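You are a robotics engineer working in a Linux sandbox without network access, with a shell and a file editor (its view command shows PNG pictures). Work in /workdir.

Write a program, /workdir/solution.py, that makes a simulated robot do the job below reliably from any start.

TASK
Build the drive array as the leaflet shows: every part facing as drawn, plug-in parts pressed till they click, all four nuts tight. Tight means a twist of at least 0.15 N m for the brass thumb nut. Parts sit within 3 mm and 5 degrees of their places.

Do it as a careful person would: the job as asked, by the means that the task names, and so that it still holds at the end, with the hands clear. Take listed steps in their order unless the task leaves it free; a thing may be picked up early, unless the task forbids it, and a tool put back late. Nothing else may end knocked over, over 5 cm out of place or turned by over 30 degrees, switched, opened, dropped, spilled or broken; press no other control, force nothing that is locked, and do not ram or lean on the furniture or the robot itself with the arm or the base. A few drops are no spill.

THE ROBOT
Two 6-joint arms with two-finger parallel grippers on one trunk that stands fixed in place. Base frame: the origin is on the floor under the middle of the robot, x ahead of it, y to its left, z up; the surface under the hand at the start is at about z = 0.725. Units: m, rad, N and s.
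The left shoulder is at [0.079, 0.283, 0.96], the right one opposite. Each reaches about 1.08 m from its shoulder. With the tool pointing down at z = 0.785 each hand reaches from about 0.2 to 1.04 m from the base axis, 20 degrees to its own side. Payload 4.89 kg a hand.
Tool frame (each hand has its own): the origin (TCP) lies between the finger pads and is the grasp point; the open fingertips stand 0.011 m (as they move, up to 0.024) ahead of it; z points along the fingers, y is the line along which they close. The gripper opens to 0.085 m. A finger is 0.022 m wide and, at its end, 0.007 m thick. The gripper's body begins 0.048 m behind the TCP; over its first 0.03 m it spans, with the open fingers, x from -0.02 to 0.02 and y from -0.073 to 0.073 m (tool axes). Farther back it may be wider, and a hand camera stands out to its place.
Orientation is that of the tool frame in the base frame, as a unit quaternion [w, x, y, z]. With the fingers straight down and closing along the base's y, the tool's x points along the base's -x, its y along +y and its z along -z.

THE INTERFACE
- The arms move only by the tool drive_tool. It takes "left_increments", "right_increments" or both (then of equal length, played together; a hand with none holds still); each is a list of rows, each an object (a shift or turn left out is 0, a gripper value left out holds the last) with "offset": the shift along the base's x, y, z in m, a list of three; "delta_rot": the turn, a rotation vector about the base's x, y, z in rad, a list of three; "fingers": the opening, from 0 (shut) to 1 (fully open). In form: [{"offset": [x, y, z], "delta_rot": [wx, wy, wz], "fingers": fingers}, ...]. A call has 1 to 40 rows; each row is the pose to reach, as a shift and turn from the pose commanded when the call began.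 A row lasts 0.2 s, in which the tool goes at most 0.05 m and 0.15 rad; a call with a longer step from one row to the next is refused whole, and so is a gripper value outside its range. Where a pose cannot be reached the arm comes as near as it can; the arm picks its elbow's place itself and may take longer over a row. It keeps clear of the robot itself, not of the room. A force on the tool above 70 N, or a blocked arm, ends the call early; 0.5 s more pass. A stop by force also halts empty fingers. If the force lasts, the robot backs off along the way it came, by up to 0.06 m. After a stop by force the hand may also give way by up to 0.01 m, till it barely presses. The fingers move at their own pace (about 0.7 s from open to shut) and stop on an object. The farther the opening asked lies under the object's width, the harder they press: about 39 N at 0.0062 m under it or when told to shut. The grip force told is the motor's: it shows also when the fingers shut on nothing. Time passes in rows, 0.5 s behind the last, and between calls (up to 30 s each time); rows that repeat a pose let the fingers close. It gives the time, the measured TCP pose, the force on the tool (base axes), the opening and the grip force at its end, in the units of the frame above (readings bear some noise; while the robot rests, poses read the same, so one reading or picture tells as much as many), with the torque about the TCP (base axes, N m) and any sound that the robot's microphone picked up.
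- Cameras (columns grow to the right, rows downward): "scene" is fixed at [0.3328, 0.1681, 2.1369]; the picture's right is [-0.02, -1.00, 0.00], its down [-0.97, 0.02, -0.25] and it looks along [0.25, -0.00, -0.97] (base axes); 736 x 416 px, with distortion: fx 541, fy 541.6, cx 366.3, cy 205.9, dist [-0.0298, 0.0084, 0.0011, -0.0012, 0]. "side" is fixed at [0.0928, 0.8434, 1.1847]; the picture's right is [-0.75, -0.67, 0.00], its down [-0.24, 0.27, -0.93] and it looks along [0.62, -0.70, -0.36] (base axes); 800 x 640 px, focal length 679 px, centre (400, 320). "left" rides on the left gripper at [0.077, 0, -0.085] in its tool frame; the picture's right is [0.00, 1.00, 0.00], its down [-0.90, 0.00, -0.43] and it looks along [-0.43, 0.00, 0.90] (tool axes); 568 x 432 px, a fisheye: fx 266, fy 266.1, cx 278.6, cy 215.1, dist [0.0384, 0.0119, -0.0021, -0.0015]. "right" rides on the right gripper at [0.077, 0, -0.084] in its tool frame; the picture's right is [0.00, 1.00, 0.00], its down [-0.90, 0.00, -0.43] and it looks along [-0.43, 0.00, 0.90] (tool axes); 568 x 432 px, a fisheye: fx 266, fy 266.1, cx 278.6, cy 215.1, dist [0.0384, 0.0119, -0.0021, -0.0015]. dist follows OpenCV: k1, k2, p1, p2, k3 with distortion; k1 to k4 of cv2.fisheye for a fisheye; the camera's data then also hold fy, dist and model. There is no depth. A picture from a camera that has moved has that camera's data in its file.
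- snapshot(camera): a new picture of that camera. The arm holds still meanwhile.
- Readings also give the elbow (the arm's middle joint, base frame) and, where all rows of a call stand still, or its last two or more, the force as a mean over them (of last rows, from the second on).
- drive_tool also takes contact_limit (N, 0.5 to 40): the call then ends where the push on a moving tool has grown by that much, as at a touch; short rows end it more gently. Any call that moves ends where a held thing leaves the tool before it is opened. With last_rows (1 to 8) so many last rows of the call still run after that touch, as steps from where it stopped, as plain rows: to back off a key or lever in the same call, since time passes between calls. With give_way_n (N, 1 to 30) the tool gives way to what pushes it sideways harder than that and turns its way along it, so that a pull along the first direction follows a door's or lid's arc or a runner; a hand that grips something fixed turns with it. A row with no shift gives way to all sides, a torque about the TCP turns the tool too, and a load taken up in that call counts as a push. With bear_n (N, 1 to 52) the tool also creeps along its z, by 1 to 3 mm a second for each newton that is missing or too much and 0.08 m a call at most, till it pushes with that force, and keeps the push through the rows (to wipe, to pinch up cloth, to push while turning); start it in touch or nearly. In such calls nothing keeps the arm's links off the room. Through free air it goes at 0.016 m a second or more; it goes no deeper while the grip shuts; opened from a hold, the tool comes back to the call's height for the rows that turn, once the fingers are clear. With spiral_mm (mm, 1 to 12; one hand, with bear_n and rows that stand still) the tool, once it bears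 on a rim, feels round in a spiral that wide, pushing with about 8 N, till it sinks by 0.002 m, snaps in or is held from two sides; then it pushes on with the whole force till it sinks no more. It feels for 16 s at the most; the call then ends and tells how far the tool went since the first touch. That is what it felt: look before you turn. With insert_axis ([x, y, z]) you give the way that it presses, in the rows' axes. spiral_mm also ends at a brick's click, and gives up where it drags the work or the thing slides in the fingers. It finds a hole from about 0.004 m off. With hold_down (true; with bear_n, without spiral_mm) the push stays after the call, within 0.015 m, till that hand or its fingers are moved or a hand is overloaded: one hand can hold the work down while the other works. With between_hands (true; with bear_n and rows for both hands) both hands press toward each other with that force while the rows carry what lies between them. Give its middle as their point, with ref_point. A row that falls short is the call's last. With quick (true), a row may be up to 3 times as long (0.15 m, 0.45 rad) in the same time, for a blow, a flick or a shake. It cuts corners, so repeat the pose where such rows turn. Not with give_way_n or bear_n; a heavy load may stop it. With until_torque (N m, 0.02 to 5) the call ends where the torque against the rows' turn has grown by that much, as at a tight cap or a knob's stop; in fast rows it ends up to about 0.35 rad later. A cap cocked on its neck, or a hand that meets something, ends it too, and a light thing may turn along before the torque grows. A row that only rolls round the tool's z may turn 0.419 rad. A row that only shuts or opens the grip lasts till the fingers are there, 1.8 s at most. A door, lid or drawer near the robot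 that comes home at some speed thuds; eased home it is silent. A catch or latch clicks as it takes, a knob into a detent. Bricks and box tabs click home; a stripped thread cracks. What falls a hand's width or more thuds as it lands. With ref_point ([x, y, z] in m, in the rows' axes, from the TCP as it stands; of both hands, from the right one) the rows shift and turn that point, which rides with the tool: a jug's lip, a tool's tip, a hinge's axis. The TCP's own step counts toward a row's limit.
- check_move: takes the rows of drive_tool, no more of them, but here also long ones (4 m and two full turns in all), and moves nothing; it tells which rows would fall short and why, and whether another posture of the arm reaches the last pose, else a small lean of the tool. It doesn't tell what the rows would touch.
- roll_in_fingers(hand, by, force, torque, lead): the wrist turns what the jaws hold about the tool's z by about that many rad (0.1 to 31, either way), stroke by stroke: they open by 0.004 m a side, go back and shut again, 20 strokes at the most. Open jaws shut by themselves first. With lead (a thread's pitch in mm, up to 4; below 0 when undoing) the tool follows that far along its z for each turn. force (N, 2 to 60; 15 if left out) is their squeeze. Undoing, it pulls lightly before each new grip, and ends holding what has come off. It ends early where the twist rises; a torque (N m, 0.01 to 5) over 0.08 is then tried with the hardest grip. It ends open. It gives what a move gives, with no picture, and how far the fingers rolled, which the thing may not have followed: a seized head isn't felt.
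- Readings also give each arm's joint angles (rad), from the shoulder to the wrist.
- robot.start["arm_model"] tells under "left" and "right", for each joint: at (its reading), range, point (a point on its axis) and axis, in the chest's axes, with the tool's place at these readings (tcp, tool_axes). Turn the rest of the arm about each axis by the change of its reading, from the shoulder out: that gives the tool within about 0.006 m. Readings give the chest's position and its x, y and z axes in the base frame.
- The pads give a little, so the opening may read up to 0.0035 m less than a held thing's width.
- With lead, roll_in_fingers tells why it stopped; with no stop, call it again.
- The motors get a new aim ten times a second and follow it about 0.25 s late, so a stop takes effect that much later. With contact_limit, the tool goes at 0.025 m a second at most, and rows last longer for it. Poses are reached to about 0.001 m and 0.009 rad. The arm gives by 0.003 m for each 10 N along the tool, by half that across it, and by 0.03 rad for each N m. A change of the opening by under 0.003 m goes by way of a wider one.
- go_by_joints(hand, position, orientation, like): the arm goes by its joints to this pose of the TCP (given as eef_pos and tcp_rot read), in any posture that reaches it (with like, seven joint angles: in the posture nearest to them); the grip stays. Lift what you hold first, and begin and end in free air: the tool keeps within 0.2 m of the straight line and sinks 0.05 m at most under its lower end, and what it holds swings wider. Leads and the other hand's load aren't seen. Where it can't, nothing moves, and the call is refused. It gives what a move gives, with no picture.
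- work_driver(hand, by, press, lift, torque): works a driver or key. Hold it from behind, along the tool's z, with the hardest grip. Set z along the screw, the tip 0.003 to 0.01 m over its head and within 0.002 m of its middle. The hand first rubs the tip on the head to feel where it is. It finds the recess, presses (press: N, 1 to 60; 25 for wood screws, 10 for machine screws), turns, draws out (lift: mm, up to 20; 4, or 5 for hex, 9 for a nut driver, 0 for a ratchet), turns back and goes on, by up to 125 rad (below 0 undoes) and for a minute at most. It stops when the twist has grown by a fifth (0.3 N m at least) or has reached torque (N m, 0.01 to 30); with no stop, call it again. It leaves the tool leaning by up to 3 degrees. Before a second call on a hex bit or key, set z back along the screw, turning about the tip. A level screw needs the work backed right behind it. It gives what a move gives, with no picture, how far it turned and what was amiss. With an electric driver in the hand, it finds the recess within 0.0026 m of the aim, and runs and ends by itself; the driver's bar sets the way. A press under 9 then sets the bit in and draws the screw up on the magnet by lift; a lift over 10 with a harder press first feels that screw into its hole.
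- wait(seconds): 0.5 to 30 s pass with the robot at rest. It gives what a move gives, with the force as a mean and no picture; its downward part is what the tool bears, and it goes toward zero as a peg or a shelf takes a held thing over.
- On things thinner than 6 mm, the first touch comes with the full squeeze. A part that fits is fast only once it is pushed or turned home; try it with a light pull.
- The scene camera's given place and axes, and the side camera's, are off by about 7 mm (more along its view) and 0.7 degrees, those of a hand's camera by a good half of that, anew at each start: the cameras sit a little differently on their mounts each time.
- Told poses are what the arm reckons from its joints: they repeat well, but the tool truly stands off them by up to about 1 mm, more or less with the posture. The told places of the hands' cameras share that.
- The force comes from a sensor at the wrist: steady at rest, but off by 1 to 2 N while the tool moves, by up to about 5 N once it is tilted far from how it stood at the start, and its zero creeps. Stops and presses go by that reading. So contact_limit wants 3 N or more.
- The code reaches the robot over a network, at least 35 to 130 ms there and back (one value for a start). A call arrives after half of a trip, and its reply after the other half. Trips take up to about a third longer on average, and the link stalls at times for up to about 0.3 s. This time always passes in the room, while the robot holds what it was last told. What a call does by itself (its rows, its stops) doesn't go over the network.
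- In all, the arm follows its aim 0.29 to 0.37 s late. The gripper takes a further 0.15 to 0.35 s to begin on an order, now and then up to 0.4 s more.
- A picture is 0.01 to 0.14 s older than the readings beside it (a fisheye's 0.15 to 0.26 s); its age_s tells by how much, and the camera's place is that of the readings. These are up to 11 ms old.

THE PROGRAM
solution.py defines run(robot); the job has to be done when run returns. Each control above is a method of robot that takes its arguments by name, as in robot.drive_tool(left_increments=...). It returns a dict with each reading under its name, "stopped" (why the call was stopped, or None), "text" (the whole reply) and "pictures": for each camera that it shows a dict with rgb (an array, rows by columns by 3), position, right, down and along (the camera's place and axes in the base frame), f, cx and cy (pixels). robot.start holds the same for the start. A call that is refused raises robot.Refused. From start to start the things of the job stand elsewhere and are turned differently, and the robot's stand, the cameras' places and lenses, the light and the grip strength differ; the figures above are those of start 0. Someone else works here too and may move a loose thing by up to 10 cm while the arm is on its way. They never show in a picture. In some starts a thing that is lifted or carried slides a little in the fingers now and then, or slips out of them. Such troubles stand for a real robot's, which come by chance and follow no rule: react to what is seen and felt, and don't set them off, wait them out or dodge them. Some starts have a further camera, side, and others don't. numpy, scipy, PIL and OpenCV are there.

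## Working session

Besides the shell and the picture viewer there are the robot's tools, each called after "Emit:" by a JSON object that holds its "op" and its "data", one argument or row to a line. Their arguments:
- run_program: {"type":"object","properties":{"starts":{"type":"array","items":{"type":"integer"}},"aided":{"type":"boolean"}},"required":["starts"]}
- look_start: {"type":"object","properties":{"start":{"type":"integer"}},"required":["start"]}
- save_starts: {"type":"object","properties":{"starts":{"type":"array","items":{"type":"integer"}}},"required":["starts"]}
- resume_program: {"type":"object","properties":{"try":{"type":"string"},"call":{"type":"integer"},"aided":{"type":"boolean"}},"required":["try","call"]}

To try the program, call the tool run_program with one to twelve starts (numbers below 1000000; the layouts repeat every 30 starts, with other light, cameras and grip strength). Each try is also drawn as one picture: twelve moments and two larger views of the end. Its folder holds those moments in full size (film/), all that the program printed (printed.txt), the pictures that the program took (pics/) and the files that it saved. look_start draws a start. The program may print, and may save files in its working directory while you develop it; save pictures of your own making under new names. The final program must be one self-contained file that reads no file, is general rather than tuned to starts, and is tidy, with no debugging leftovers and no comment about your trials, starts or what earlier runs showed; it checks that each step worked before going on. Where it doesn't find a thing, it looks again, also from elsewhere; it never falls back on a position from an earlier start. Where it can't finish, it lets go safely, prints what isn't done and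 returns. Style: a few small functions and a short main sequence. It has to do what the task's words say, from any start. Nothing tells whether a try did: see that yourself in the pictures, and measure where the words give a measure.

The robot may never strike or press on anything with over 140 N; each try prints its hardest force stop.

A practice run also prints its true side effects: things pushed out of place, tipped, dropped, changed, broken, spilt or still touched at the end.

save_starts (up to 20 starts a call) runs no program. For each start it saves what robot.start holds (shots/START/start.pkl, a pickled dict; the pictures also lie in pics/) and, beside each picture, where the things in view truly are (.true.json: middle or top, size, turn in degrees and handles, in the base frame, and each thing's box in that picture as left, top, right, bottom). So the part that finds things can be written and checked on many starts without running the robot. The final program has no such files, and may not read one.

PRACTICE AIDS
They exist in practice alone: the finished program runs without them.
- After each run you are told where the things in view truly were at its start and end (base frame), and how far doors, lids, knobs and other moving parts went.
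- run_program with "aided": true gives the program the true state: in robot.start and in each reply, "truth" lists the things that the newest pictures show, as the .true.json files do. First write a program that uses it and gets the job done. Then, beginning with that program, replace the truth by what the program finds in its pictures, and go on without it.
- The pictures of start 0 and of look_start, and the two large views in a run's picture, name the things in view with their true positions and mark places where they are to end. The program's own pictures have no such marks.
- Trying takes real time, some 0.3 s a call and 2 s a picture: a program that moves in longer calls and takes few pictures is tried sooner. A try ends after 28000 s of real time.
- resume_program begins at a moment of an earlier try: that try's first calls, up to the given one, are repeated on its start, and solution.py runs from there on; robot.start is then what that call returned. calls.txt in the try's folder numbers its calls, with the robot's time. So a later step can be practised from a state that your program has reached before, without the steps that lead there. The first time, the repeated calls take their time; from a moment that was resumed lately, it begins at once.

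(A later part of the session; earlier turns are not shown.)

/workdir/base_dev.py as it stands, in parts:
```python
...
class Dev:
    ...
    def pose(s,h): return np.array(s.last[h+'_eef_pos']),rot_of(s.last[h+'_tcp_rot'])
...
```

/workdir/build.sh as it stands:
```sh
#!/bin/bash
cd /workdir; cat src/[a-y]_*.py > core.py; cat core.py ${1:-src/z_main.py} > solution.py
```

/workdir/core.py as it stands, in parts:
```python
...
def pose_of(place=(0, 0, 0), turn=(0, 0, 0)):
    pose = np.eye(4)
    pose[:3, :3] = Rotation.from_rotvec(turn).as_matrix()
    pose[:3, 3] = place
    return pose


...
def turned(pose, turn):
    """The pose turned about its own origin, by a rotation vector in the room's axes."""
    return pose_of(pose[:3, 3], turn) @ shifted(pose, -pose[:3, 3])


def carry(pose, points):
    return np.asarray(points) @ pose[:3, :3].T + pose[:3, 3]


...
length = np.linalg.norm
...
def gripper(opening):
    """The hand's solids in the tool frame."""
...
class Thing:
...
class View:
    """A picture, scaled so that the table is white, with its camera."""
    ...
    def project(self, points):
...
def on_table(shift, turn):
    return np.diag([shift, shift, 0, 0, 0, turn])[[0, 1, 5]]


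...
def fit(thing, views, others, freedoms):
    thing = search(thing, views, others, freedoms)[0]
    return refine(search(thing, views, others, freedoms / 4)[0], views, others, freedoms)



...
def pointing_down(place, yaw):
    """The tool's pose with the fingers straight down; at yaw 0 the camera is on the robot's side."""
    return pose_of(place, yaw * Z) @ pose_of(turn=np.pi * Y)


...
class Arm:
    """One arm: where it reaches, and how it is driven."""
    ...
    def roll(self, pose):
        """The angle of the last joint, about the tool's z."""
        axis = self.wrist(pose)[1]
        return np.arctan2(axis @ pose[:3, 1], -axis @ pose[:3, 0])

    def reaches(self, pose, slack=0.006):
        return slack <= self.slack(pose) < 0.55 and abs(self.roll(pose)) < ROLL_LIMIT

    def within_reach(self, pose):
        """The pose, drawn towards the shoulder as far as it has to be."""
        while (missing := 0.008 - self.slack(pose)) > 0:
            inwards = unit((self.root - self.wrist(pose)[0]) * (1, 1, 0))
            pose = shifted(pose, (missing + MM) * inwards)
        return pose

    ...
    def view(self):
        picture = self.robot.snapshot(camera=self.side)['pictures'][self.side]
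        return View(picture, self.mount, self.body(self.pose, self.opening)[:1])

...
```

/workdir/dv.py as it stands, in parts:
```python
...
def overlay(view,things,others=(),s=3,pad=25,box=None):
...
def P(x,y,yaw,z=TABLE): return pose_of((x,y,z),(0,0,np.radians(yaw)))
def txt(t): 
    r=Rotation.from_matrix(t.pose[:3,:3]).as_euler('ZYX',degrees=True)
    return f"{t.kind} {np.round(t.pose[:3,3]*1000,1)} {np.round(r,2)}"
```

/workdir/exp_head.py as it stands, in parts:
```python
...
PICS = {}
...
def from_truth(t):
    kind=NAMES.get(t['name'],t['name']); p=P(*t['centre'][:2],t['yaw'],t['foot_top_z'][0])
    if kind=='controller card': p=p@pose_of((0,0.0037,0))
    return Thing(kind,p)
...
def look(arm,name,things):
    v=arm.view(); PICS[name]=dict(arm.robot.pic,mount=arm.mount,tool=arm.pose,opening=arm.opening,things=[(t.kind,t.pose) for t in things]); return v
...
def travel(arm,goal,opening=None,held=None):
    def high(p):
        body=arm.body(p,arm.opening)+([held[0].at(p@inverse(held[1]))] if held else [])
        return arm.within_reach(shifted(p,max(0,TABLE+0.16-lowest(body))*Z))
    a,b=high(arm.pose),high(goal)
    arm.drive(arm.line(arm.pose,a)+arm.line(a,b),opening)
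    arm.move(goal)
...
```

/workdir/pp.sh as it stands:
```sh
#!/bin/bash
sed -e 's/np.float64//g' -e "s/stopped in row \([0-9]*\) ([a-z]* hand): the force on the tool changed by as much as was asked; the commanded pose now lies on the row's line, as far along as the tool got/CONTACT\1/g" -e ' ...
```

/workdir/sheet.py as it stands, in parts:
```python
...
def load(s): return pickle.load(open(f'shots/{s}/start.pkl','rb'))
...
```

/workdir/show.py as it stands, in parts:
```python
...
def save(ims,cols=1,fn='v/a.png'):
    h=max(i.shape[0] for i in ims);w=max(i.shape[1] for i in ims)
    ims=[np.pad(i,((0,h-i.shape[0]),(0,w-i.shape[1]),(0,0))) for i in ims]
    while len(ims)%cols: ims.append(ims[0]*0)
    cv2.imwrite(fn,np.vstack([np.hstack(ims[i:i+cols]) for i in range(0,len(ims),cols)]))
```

Emit:
{"op": "resume_program", "data": {
  "try": "006_start22",
  "call": 68
}}

```text
start 22: the program ran to its end; ended at 233 s after 65 calls; force stops 0; side effects: none; picture: runs/007_start22/film.png
truly, at the start (base frame, m): cooling fan middle [0.97, -0.285, 0.755], turned -146.0 degrees; cooling fan middle [0.853, -0.308, 0.76], turned -102.0 degrees; dust filter middle [0.9, -0.2, 0.761], turned -90.0 degrees; top plate middle [0.796, 0.339, 0.739], turned -115.0 degrees; backup battery middle [0.669, -0.019, 0.735], turned -137.0 degrees; memory module middle [0.784, -0.159, 0.748], turned -90.0 degrees; memory module middle [0.784, -0.241, 0.748], turned -90.0 degrees; copper heat sink middle [0.609, 0.152, 0.737], turned 95.0 degrees; boot stick middle [0.82, -0.242, 0.753], turned -90.0 degrees; controller card middle [0.818, -0.162, 0.76], turned -90.0 degrees; array drive middle [0.669, -0.153, 0.783], turned -68.0 degrees; array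 drive middle [0.679, -0.179, 0.783], turned -68.0 degrees; array drive middle [0.69, -0.205, 0.783], turned -68.0 degrees; array drive middle [0.7, -0.231, 0.783], turned -68.0 degrees; brass thumb nut middle [0.606, 0.223, 0.732], turned 85.0 degrees; brass thumb nut middle [0.591, 0.348, 0.732], turned -163.0 degrees
truly, at the end (base frame, m): cooling fan middle [0.97, -0.285, 0.755], turned -146.0 degrees; cooling fan middle [0.853, -0.308, 0.759], turned -102.0 degrees; dust filter middle [0.9, -0.2, 0.761], turned -90.0 degrees; top plate middle [0.796, 0.339, 0.739], turned -115.0 degrees; backup battery middle [0.667, -0.019, 0.735], turned -135.0 degrees; memory module middle [0.768, 0.023, 0.766], turned -92.0 degrees; memory module middle [0.784, -0.241, 0.748], turned -90.0 degrees; copper heat sink middle [0.609, 0.152, 0.737], turned 95.0 degrees; boot stick middle [0.82, -0.242, 0.753], turned -90.0 degrees; controller card middle [0.818, -0.162, 0.76], turned -90.0 degrees; array drive middle [0.669, -0.153, 0.783], turned -68.0 degrees; array drive middle [0.679, -0.179, 0.783], turned -68.0 degrees; array drive middle [0.69, -0.205, 0.783], turned -68.0 degrees; array drive middle [0.7, -0.231, 0.783], turned -68.0 degrees; brass thumb nut middle [0.606, 0.223, 0.732], turned 85.0 degrees; brass thumb nut middle [0.591, 0.348, 0.732], turned -163.0 degrees
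t 2 [ 0.1 -0.2 -0.2] [0. 0. 0.]
last 2 [-0.1  0.1 -0.2] [0.   0.11 0.  ]
last 2 [ 0.  -0.3 -0. ] [0.   0.11 0.  ]
last 4 [ 0.2 -0.5 -0.3] [0.   0.11 0.  ]
last 4 [ 0.3 -0.2 -0.4] [0. 0. 0.]
last 4 [0.5 0.1 0.2] [0. 0. 0.]
last 4 [ 0.5 -0.1 -0. ] [0.   0.11 0.  ]
last 8 [-0.4 -0.2 -0. ] [0. 0. 0.]
last 8 [ 0.1  0.  -0.3] [0.   0.11 0.  ]
last 8 [ 0.6  0.4 -0.4] [0.   0.11 0.  ]
last 8 [ 0.2 -0.5 -0.4] [0. 0. 0.]
last 16 [ 0.3 -0.6  0.3] [0.   0.11 0.  ]
last 16 [-0.2 -0.4  0.3] [0. 0. 0.]
last 16 [ 0.3 -0.4 -0.2] [-0.   -0.11 -0.  ]
last 16 [ 0.2 -0.5 -0.4] [0.11 0.11 0.  ]
hold [ 0.2 -0.5 -0.3] [0. 0. 0.]
hold [ 0.2 -0.5 -0.3] [0. 0. 0.]
bob [ 0.1 -0.4 -0.2] [0. 0. 0.]
bob [ 0.  -0.4 -0.1] [0. 0. 0.]
bob [-0.1 -0.3 -0.1] [0. 0. 0.]
bob [-0.1 -0.3 -0. ] [0. 0. 0.]
wiggle [-0.2 -0.3  0.1] [-0.   -0.    0.34]
wiggle [-0.2 -0.2  0.1] [-0.   -0.    0.46]
wiggle [-0.2 -0.2  0.1] [-0.   -0.    0.23]
wiggle [-0.2 -0.2  0.1] [-0.   -0.    0.46]
creep [ 0.4 -0.6  0.1] [-0.   -0.    0.46]
creep [-0.2 -0.5  0.2] [-0.   -0.    0.46]
creep [ 0.3 -0.6  0.2] [-0.   -0.    0.46]
creep [-0.3 -0.5  0.3] [-0.   -0.    0.46]
creep [0.3 0.2 0.3] [-0.   -0.    0.46]
creep [-0.3  0.1  0.4] [-0.   -0.    0.46]
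creep with z [ 0.1 -0.4  0.2] [-0.   -0.    0.46]
creep with z [-0.1  0.3  0.2] [-0.   -0.    0.46]
creep with z [-0.1 -0.2 -0.1] [-0.   -0.    0.46]
creep with z [ 0.1 -0.8  0.2] [-0.   -0.    0.46]
creep with z [ 0.5 -0.1  0.2] [-0.   -0.    0.46]
creep with z [ 0.3 -0.4 -0.2] [-0.   -0.    0.46]
  #55 down: [768.5  62.1 801.1] [ 9.0490e+01 -8.0000e-02 -1.7992e+02] F[-0.2  0.4  0. ] T[-0.06, -0.02, 0.01] open 0.0221 grip 0.0 stopped=None []
  #56 shut: [768.9  62.1 801.2] [ 9.032e+01 -1.600e-01  1.800e+02] F[2.1 0.2 0.5] T[-0.02, 0.0, -0.14] open 0.008 grip 23.2 stopped=None []
  #57 drag: [761.3  69.2 801.2] [ 89.51   0.65 179.51] F[  7.8 -11.    1.5] T[-0.2, -0.23, -0.25] open 0.008 grip 22.8 stopped=None []
  #58 drag: [747.7  84.5 801.4] [  89.84    0.   -179.84] F[  8.4 -10.    0. ] T[-0.15, -0.2, -0.36] open 0.008 grip 22.6 stopped=None []
  #59 drag: [737.3  95.4 801.2] [9.0320e+01 8.0000e-02 1.7992e+02] F[ 6.4 -9.   0.4] T[-0.27, -0.08, -0.33] open 0.0083 grip 22.6 stopped=None []
  #60 drag: [728.3 106.5 801.1] [9.0320e+01 1.6000e-01 1.7984e+02] F[  7.7 -10.6  -0.1] T[-0.2, -0.1, -0.28] open 0.0083 grip 23.2 stopped=None []
  #61 open: [728.4 106.4 801.1] [9.0490e+01 1.6000e-01 1.7984e+02] F[ 0.2 -0.1 -0.1] T[0.02, 0.03, 0.01] open 0.0221 grip 0.1 stopped=None []
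```

```bash
cd /workdir; ./pp.sh runs/007*/printed.txt | cut -c1-220
```

```text
 #1 press 12: [810.7 -13.4 797.2] [ 8.9920e+01 8.0000e-02 -1.7992e+02] F[ 0. -0.5 1.1] T[0.02, -0.07, 0.03] open 0.0045 grip 19.3 stopped=CONTACT9 ["CONTACT9"]
 #2 press 16: [810.8 -13.4 797. ] [ 8.9920e+01 8.0000e-02 -1.7992e+02] F[ 0.6 -0.2 0.3] T[0.02, -0.04, 0.04] open 0.0045 grip 19.6 stopped=CONTACT11 ["CONTACT11"]
 #3 press 22: [810.7 -13.4 792.9] [ 89.92 0. -179.84] F[-0.5 -0.4 1.8] T[0.06, -0.06, 0.03] open 0.0045 grip 19.7 stopped=CONTACT17 ['heard: snap', "CONTACT17"]
 #4 press 30: [810.5 -13.1 790.6] [8.9840e+01 8.0000e-02 1.7976e+02] F[-3.9 -2.8 25.3] T[-0.09, 0.1, 0.05] open 0.0045 grip 19.8 
 #5 press 38: [810.4 -12.5 779.3] [ 90. 0. 179.84] F[-8.3 -2.5 35. ] T[-0.1, 0.33, 0.03] open 0.0045 grip 19.5 
 #6 pull: [810.4 -12.5 779.3] [ 90. 0. 179.84] F[-7. -1.7 29.3] T[-0.09, 0.24, 0.01] open 0.0045 grip 19.6 
 #7 back: [810.4 -12.5 779.3] [ 90. 0. 179.84] F[-8.9 -2.3 34.8] T[-0.15, 0.25, 0.01] open 0.0045 grip 19.3 
last 0 [-0. -0.3 -0.3] [0. 0. 0.]
last 0 [-0.4 0.2 0.2] [ 0.11 -0. 0. ]
last 0 [ 0.1 -0.3 -0.5] [0. 0. 0.]
last 0 [ 0.4 -0.2 -0.2] [ 0.11 -0. 0. ]
last 2 [ 0.5 -0.4 -0.3] [0. 0. 0.]
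last 2 [ 0.1 -0.2 -0.2] [0. 0. 0.]
last 2 [-0.1 0.1 -0.2] [0. 0.11 0. ]
last 2 [ 0. -0.3 -0. ] [0. 0.11 0. ]
last 4 [ 0.2 -0.5 -0.3] [0. 0.11 0. ]
last 4 [ 0.3 -0.2 -0.4] [0. 0. 0.]
last 4 [0.5 0.1 0.2] [0. 0. 0.]
last 4 [ 0.5 -0.1 -0. ] [0. 0.11 0. ]
last 8 [-0.4 -0.2 -0. ] [0. 0. 0.]
last 8 [ 0.1 0. -0.3] [0. 0.11 0. ]
last 8 [ 0.6 0.4 -0.4] [0. 0.11 0. ]
last 8 [ 0.2 -0.5 -0.4] [0. 0. 0.]
last 16 [ 0.3 -0.6 0.3] [0. 0.11 0. ]
last 16 [-0.2 -0.4 0.3] [0. 0. 0.]
last 16 [ 0.3 -0.4 -0.2] [-0. -0.11 -0. ]
last 16 [ 0.2 -0.5 -0.4] [0.11 0.11 0. ]
hold [ 0.2 -0.5 -0.3] [0. 0. 0.]
hold [ 0.2 -0.5 -0.3] [0. 0. 0.]
bob [ 0.1 -0.4 -0.2] [0. 0. 0.]
bob [ 0. -0.4 -0.1] [0. 0. 0.]
bob [-0.1 -0.3 -0.1] [0. 0. 0.]
bob [-0.1 -0.3 -0. ] [0. 0. 0.]
wiggle [-0.2 -0.3 0.1] [-0. -0. 0.34]
wiggle [-0.2 -0.2 0.1] [-0. -0. 0.46]
wiggle [-0.2 -0.2 0.1] [-0. -0. 0.23]
wiggle [-0.2 -0.2 0.1] [-0. -0. 0.46]
creep [ 0.4 -0.6 0.1] [-0. -0. 0.46]
creep [-0.2 -0.5 0.2] [-0. -0. 0.46]
creep [ 0.3 -0.6 0.2] [-0. -0. 0.46]
creep [-0.3 -0.5 0.3] [-0. -0. 0.46]
creep [0.3 0.2 0.3] [-0. -0. 0.46]
creep [-0.3 0.1 0.4] [-0. -0. 0.46]
creep with z [ 0.1 -0.4 0.2] [-0. -0. 0.46]
creep with z [-0.1 0.3 0.2] [-0. -0. 0.46]
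creep with z [-0.1 -0.2 -0.1] [-0. -0. 0.46]
creep with z [ 0.1 -0.8 0.2] [-0. -0. 0.46]
creep with z [ 0.5 -0.1 0.2] [-0. -0. 0.46]
creep with z [ 0.3 -0.4 -0.2] [-0. -0. 0.46]
 #55 down: [768.5 62.1 801.1] [ 9.0490e+01 -8.0000e-02 -1.7992e+02] F[-0.2 0.4 0. ] T[-0.06, -0.02, 0.01] open 0.0221 grip 0.0 
 #56 shut: [768.9 62.1 801.2] [ 9.032e+01 -1.600e-01 1.800e+02] F[2.1 0.2 0.5] T[-0.02, 0.0, -0.14] open 0.008 grip 23.2 
 #57 drag: [761.3 69.2 801.2] [ 89.51 0.65 179.51] F[ 7.8 -11. 1.5] T[-0.2, -0.23, -0.25] open 0.008 grip 22.8 
 #58 drag: [747.7 84.5 801.4] [ 89.84 0. -179.84] F[ 8.4 -10. 0. ] T[-0.15, -0.2, -0.36] open 0.008 grip 22.6 
 #59 drag: [737.3 95.4 801.2] [9.0320e+01 8.0000e-02 1.7992e+02] F[ 6.4 -9. 0.4] T[-0.27, -0.08, -0.33] open 0.0083 grip 22.6 
 #60 drag: [728.3 106.5 801.1] [9.0320e+01 1.6000e-01 1.7984e+02] F[ 7.7 -10.6 -0.1] T[-0.2, -0.1, -0.28] open 0.0083 grip 23.2 
 #61 open: [728.4 106.4 801.1] [9.0490e+01 1.6000e-01 1.7984e+02] F[ 0.2 -0.1 -0.1] T[0.02, 0.03, 0.01] open 0.0221 grip 0.1 
```

```bash
cd /workdir; cat >> dv.py <<'E'
def runview(p):
    v=View(p,p['mount'],[Thing('hand',p['tool'],gripper(round(p['opening'],3)))]); return v
def runthings(p): return [Thing(k,q) for k,q in p['things']]
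def raw(view,thing,s=3,pad=15,g=.65):
    c=carry(thing.pose,thing.model.middle+np.array(list(itertools.product((-.5,.5),repeat=3)))*thing.model.size); px=view.project(c)
    x0,y0=np.maximum(px.min(0)-pad,0).astype(int); x1,y1=(px.max(0)+pad).astype(int)
    im=show.gam((view.image[y0:y1,x0:x1,::-1]*215).clip(0,255),g)
    return np.ascontiguousarray(cv2.resize(im,None,fx=s,fy=s,interpolation=cv2.INTER_CUBIC)[::-1,::-1])
E
cat > v1.py <<'E'
from dv import *
D=pickle.load(open('runs/006_start22/pics.pkl','rb'))
ims=[]
for n in (1,4,5,7,8,9):
    for k in ('pick2','seat2','done'):
        ims.append(show.gam(D[f'{n}{k}']['rgb'][::-1,::-1,::-1][60:380,140:420]))
show.save(ims,6)
E
python v1.py
```

```text
(no output)
```

View /workdir/v/a.png

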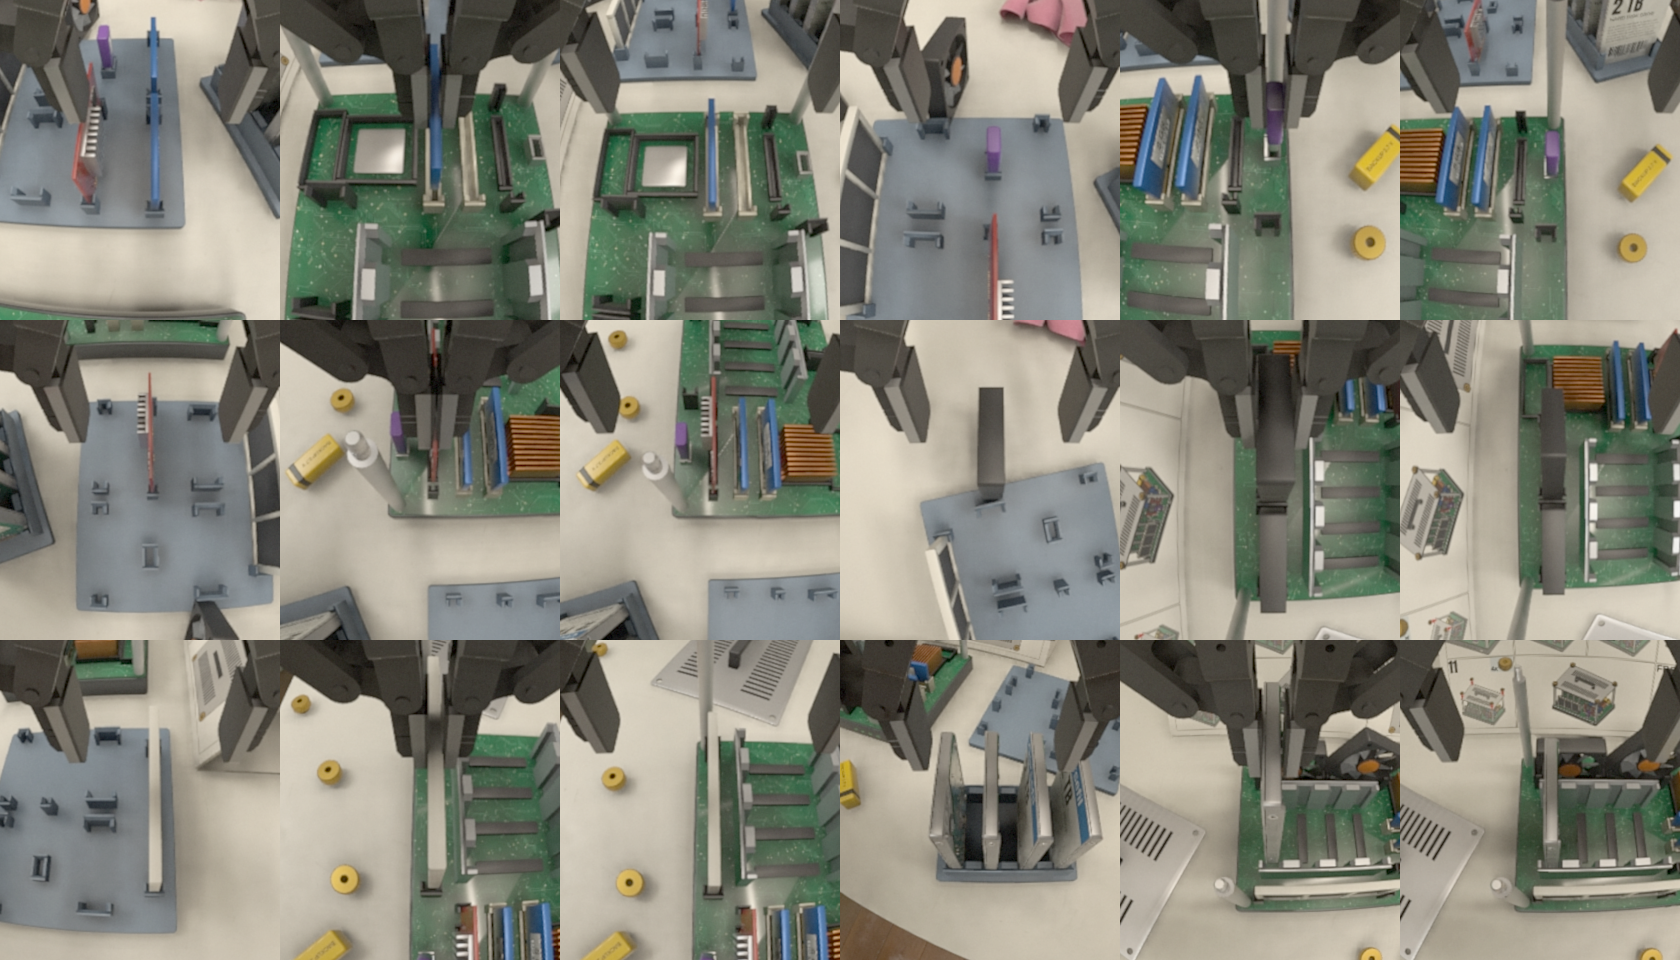

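```bash
cd /workdir; cat faces.py | head -40; cat > v1.py <<'E'
from dv import *
D=pickle.load(open('runs/006_start22/pics.pkl','rb'))
ims=[]
tray=Thing('tray',P(.84,-.2,-90)); rack=Thing('rack',P(.6845,-.192,-68))
def pick(n,kind,near=None):
    V=[runview(D[f'{n}pick{i}']) for i in (1,2)]; T=runthings(D[f'{n}pick2'])+[tray,rack]
    t=min((t for t in T if t.kind==kind),key=lambda t:length(t.middle-D[f'{n}pick2']['tool'][:3,3])); O=[o for o in T if o is not t]
    f,sh=fit(t,V,O,on_table(.004,.05)); print(txt(t),txt(f),round(sh,2))
    return overlay(V[1],[f],O,s=3,pad=15)
for n,k in [(1,'memory module'),(4,'boot stick'),(5,'controller card'),(8,'dust filter'),(9,'drive'),(3,'heat sink'),(1,'tray'),(8,'tray'),(9,'rack'),(12,'rack')]:
    ims.append(pick(n,k))
show.save(ims[:6],6); show.save([cv2.resize(i,None,fx=.75,fy=.75) for i in ims[6:]],2,'v/b.png')
E
python v1.py
```

```text
from dv import *
def faces(t,views,others=(),span=4,only=None):
    m=t.model; rows=[];off=[];st=[]
    for v in views:
        e=Edges(v,t,list(others))
        if not len(e.local): continue
        o,s=e.nearest(t.pose,span); base=e.offsets(t.pose)
        J=np.stack([(e.offsets(t.pose@pose_of(a*1e-4))-base)/.1 for a in np.eye(3)],1)
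        L=e.local[:,None]; inside=((L>m.low-1e-7)&(L<m.high+1e-7)).all(2)
        lo,hi=abs(L-m.low)<1e-7,abs(L-m.high)<1e-7
        own=(inside&((lo|hi).sum(2)>=2)); first=own.argmax(1); R=np.zeros((len(o),len(m.low),6)); i=np.arange(len(o))
        R[i,first]=np.hstack([J*lo[i,first],J*hi[i,first]])*own.any(1)[:,None]
        rows.append(R.reshape(len(o),-1)); off.append(o); st.append(s)
    A=np.vstack(rows);o=np.hstack(off);s=np.hstack(st); x=np.zeros(A.shape[1])
    for sc in (2,1,.7,.7):
        w=s**2/(1+((o-A@x)/sc)**2)**2; H=A.T*w@A+np.eye(len(x))*2; x=np.linalg.solve(H,A.T*w@o)
    sd=np.sqrt(np.diag(np.linalg.inv(H))).reshape(-1,6); x=x.reshape(-1,6)
    for i in (only or range(len(x))):
        v=np.r_[m.low[i],m.high[i]]*1000
        if (sd[i]<.3).any(): print(i,' '.join(f"{'xyz'[k%3]}{v[k]:.1f}"+(f"({x[i,k]:+.1f})" if sd[i,k]<.3 else '') for k in (0,3,1,4,2,5)))
if __name__=='__main__':
    C,h=pickle.load(open('cal24.pkl','rb')); V=[handview(p) for k,p in C.items() if k!='b24']
    b=Thing('base',P(.815,.249,-90)); b,q=refine(b,V,[],any_way(.005,.02)); print(txt(b))
    faces(b,V,only=[0,1,2,3,4,5,6,7,8,9,10,11,12,15,18,19,22,25,26,29,32,33,34,35,36,37,38,39,42,45,46,47,48,51,54,55,60,66,67,68,69])
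memory module [ 784. -159.  733.] [-90.   0.   0.] memory module [ 783.9 -156.   733. ] [-89.78   0.     0.  ] 0.9
boot stick [ 820. -242.  733.] [-90.   0.   0.] boot stick [ 819.2 -241.6  733. ] [-89.85   0.     0.  ] 0.53
controller card [ 821.7 -162.   733. ] [-90.   0.   0.] controller card [ 819.5 -163.2  733. ] [-90.23   0.     0.  ] 0.51
dust filter [ 900. -200.  733.] [-90.   0.   0.] dust filter [ 899.7 -199.   733. ] [-89.64   0.     0.  ] 0.89
drive [ 679. -179.  733.] [-68.   0.   0.] drive [ 679.2 -178.   733. ] [-68.66   0.     0.  ] 0.77
heat sink [609. 152. 725.] [95.  0.  0.] heat sink [608.1 151.1 725. ] [95.6  0.   0. ] 0.57
tray [ 840. -200.  725.] [-90.   0.   0.] tray [ 839.9 -199.9  725. ] [-89.85   0.     0.  ] 0.93
tray [ 840. -200.  725.] [-90.   0.   0.] tray [ 838.5 -200.5  725. ] [-89.64   0.     0.  ] 0.77
rack [ 684.5 -192.   725. ] [-68.   0.   0.] rack [ 683.7 -191.2  725. ] [-68.26   0.     0.  ] 0.98
rack [ 684.5 -192.   725. ] [-68.   0.   0.] rack [ 683.3 -191.1  725. ] [-68.26   0.     0.  ] 0.99
```

View /workdir/v/a.png

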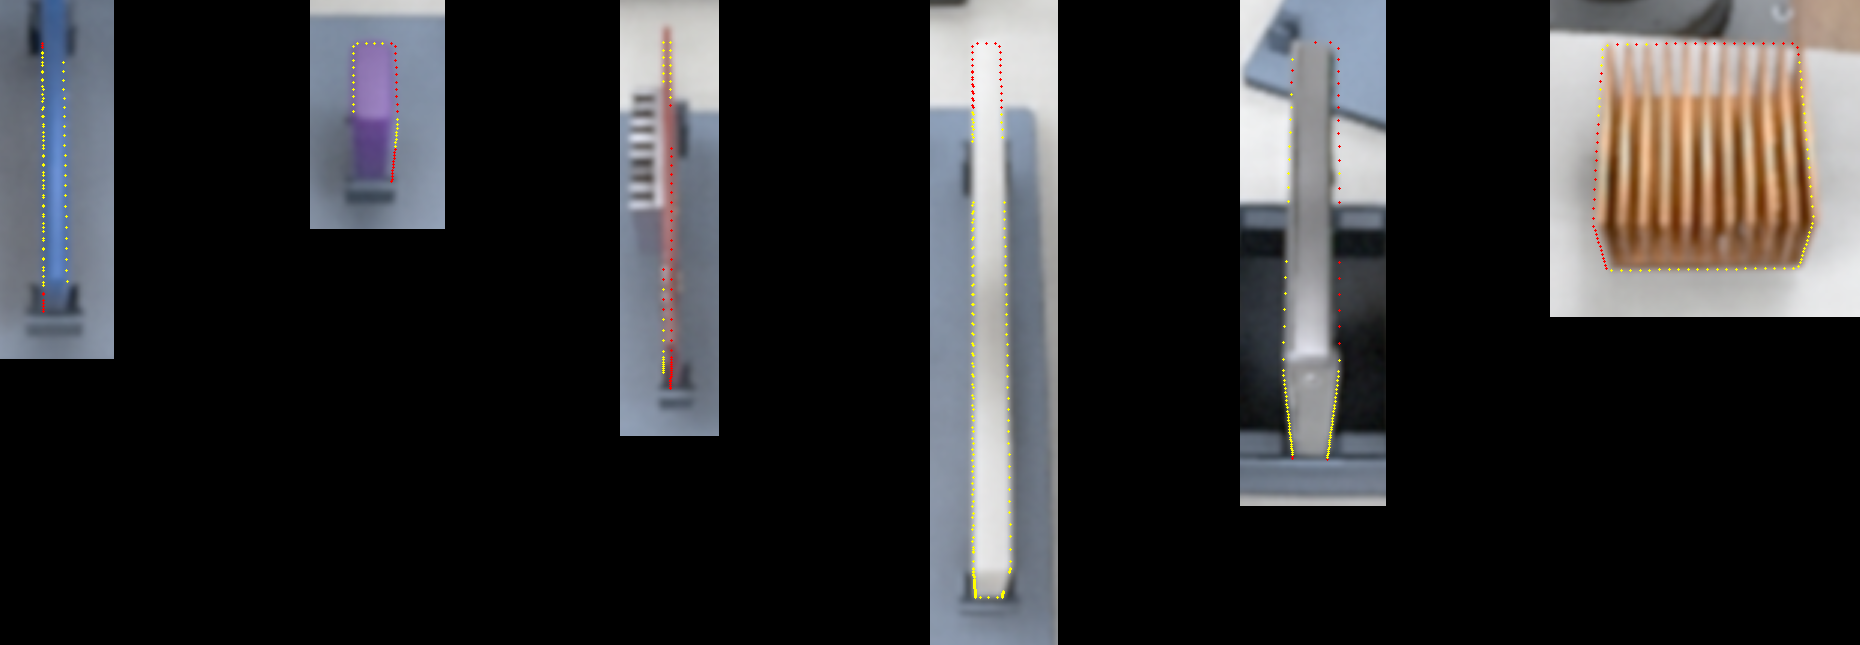

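View /workdir/v/b.png

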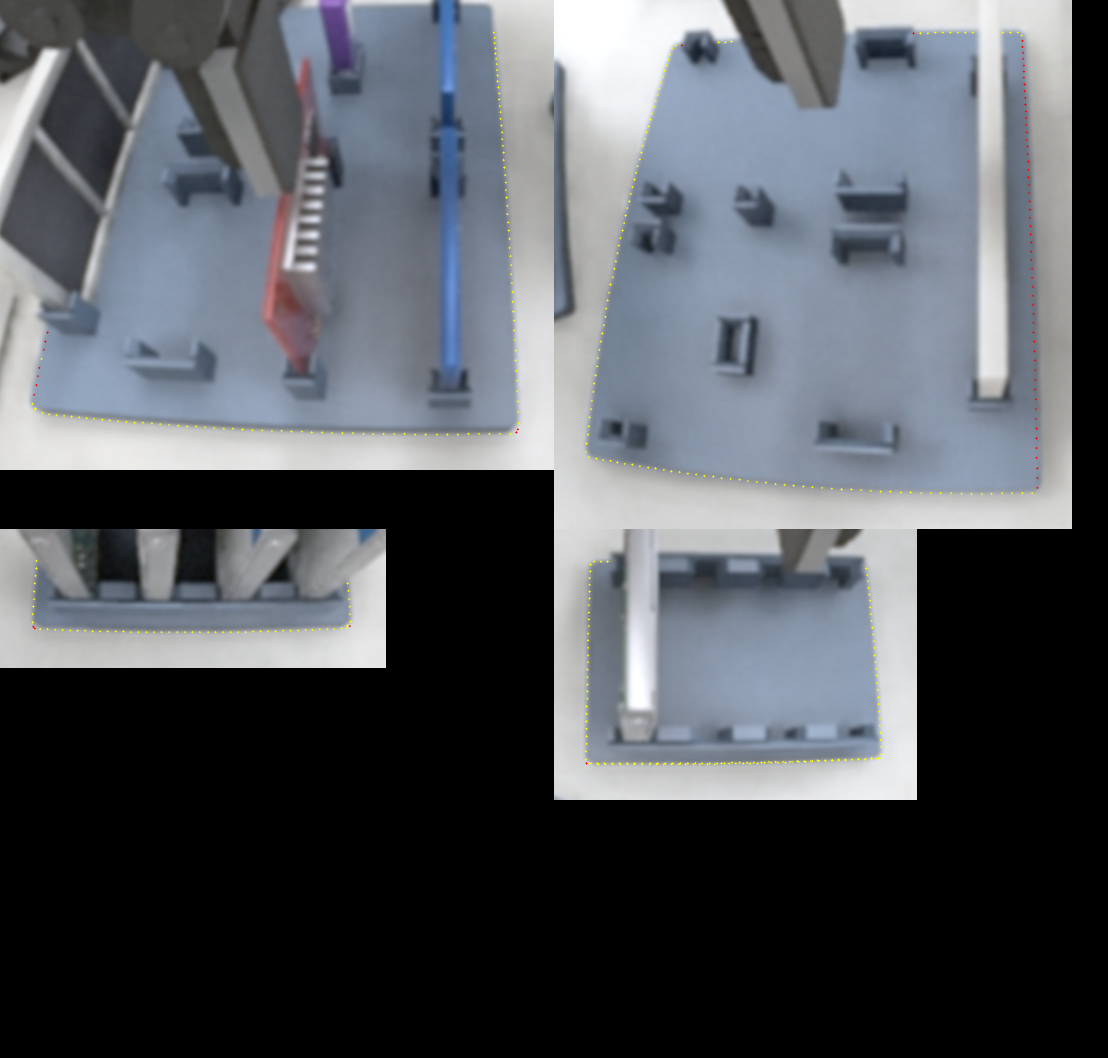

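```bash
cd /workdir; cat exp_head.py - > exp3.py <<'E'
B={0:(.814,.148),1:(.828,.104),2:(.817,.026),3:(.826,.161),4:(.714,-.507),5:(.932,.088),6:(.875,.082),7:(.833,.154),8:(.817,.192),9:(.821,.047),10:(.831,.106),11:(.825,.202),12:(.815,.156),13:(.809,.102),14:(.815,.142),15:(.806,.243),16:(.882,.046),17:(.806,.154),18:(.815,.147),19:(.883,.053),20:(.818,.21),21:(.822,.147),22:(.803,.045),23:(.812,.195),24:(.811,.254),25:(.829,.15),26:(.808,.149),27:(.816,.161),28:(.916,.104),29:(.828,.029)}
def viewpoint(arm,target,side,z,off=.03):
    p=arm.within_reach(pointing_down([*(target[:2]+off*side[:2]),z],0))
    d=target-p[:3,3]; return pointing_down(p[:3,3],np.arctan2(d[1],d[0]))
def go(robot):
    arms=[Arm(robot,s) for s in ('left','right')]
    home=lambda a: pointing_down((0.33,-a.inward*0.5,1.05),0)
    for a in arms: travel(a,home(a),.085)
    r=robot.snapshot(camera='scene'); PICS['scene']=dict(robot.pic); PICS['truth']=r['truth']+robot.start['truth']
    things=[from_truth(t) for t in robot.start['truth']]
    a=arms[1]; k=0
    for f in things:
        if f.kind=='fan' and length((f.middle-a.root)[:2])<1.1:
            for ang in (0.5,2.6):
                n=pose_of(turn=ang*Z)[:3,:3]@f.pose[:3,1]
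                p=viewpoint(a,f.middle,n,.9,.04)
                if not a.reaches(p): p=turned(p,Z*0.3*np.sign(a.roll(p)))
                travel(a,p); look(a,f'fan{k}',things); k+=1
    travel(a,home(a))
E
./build.sh exp3.py
```

```text
(no output)
```

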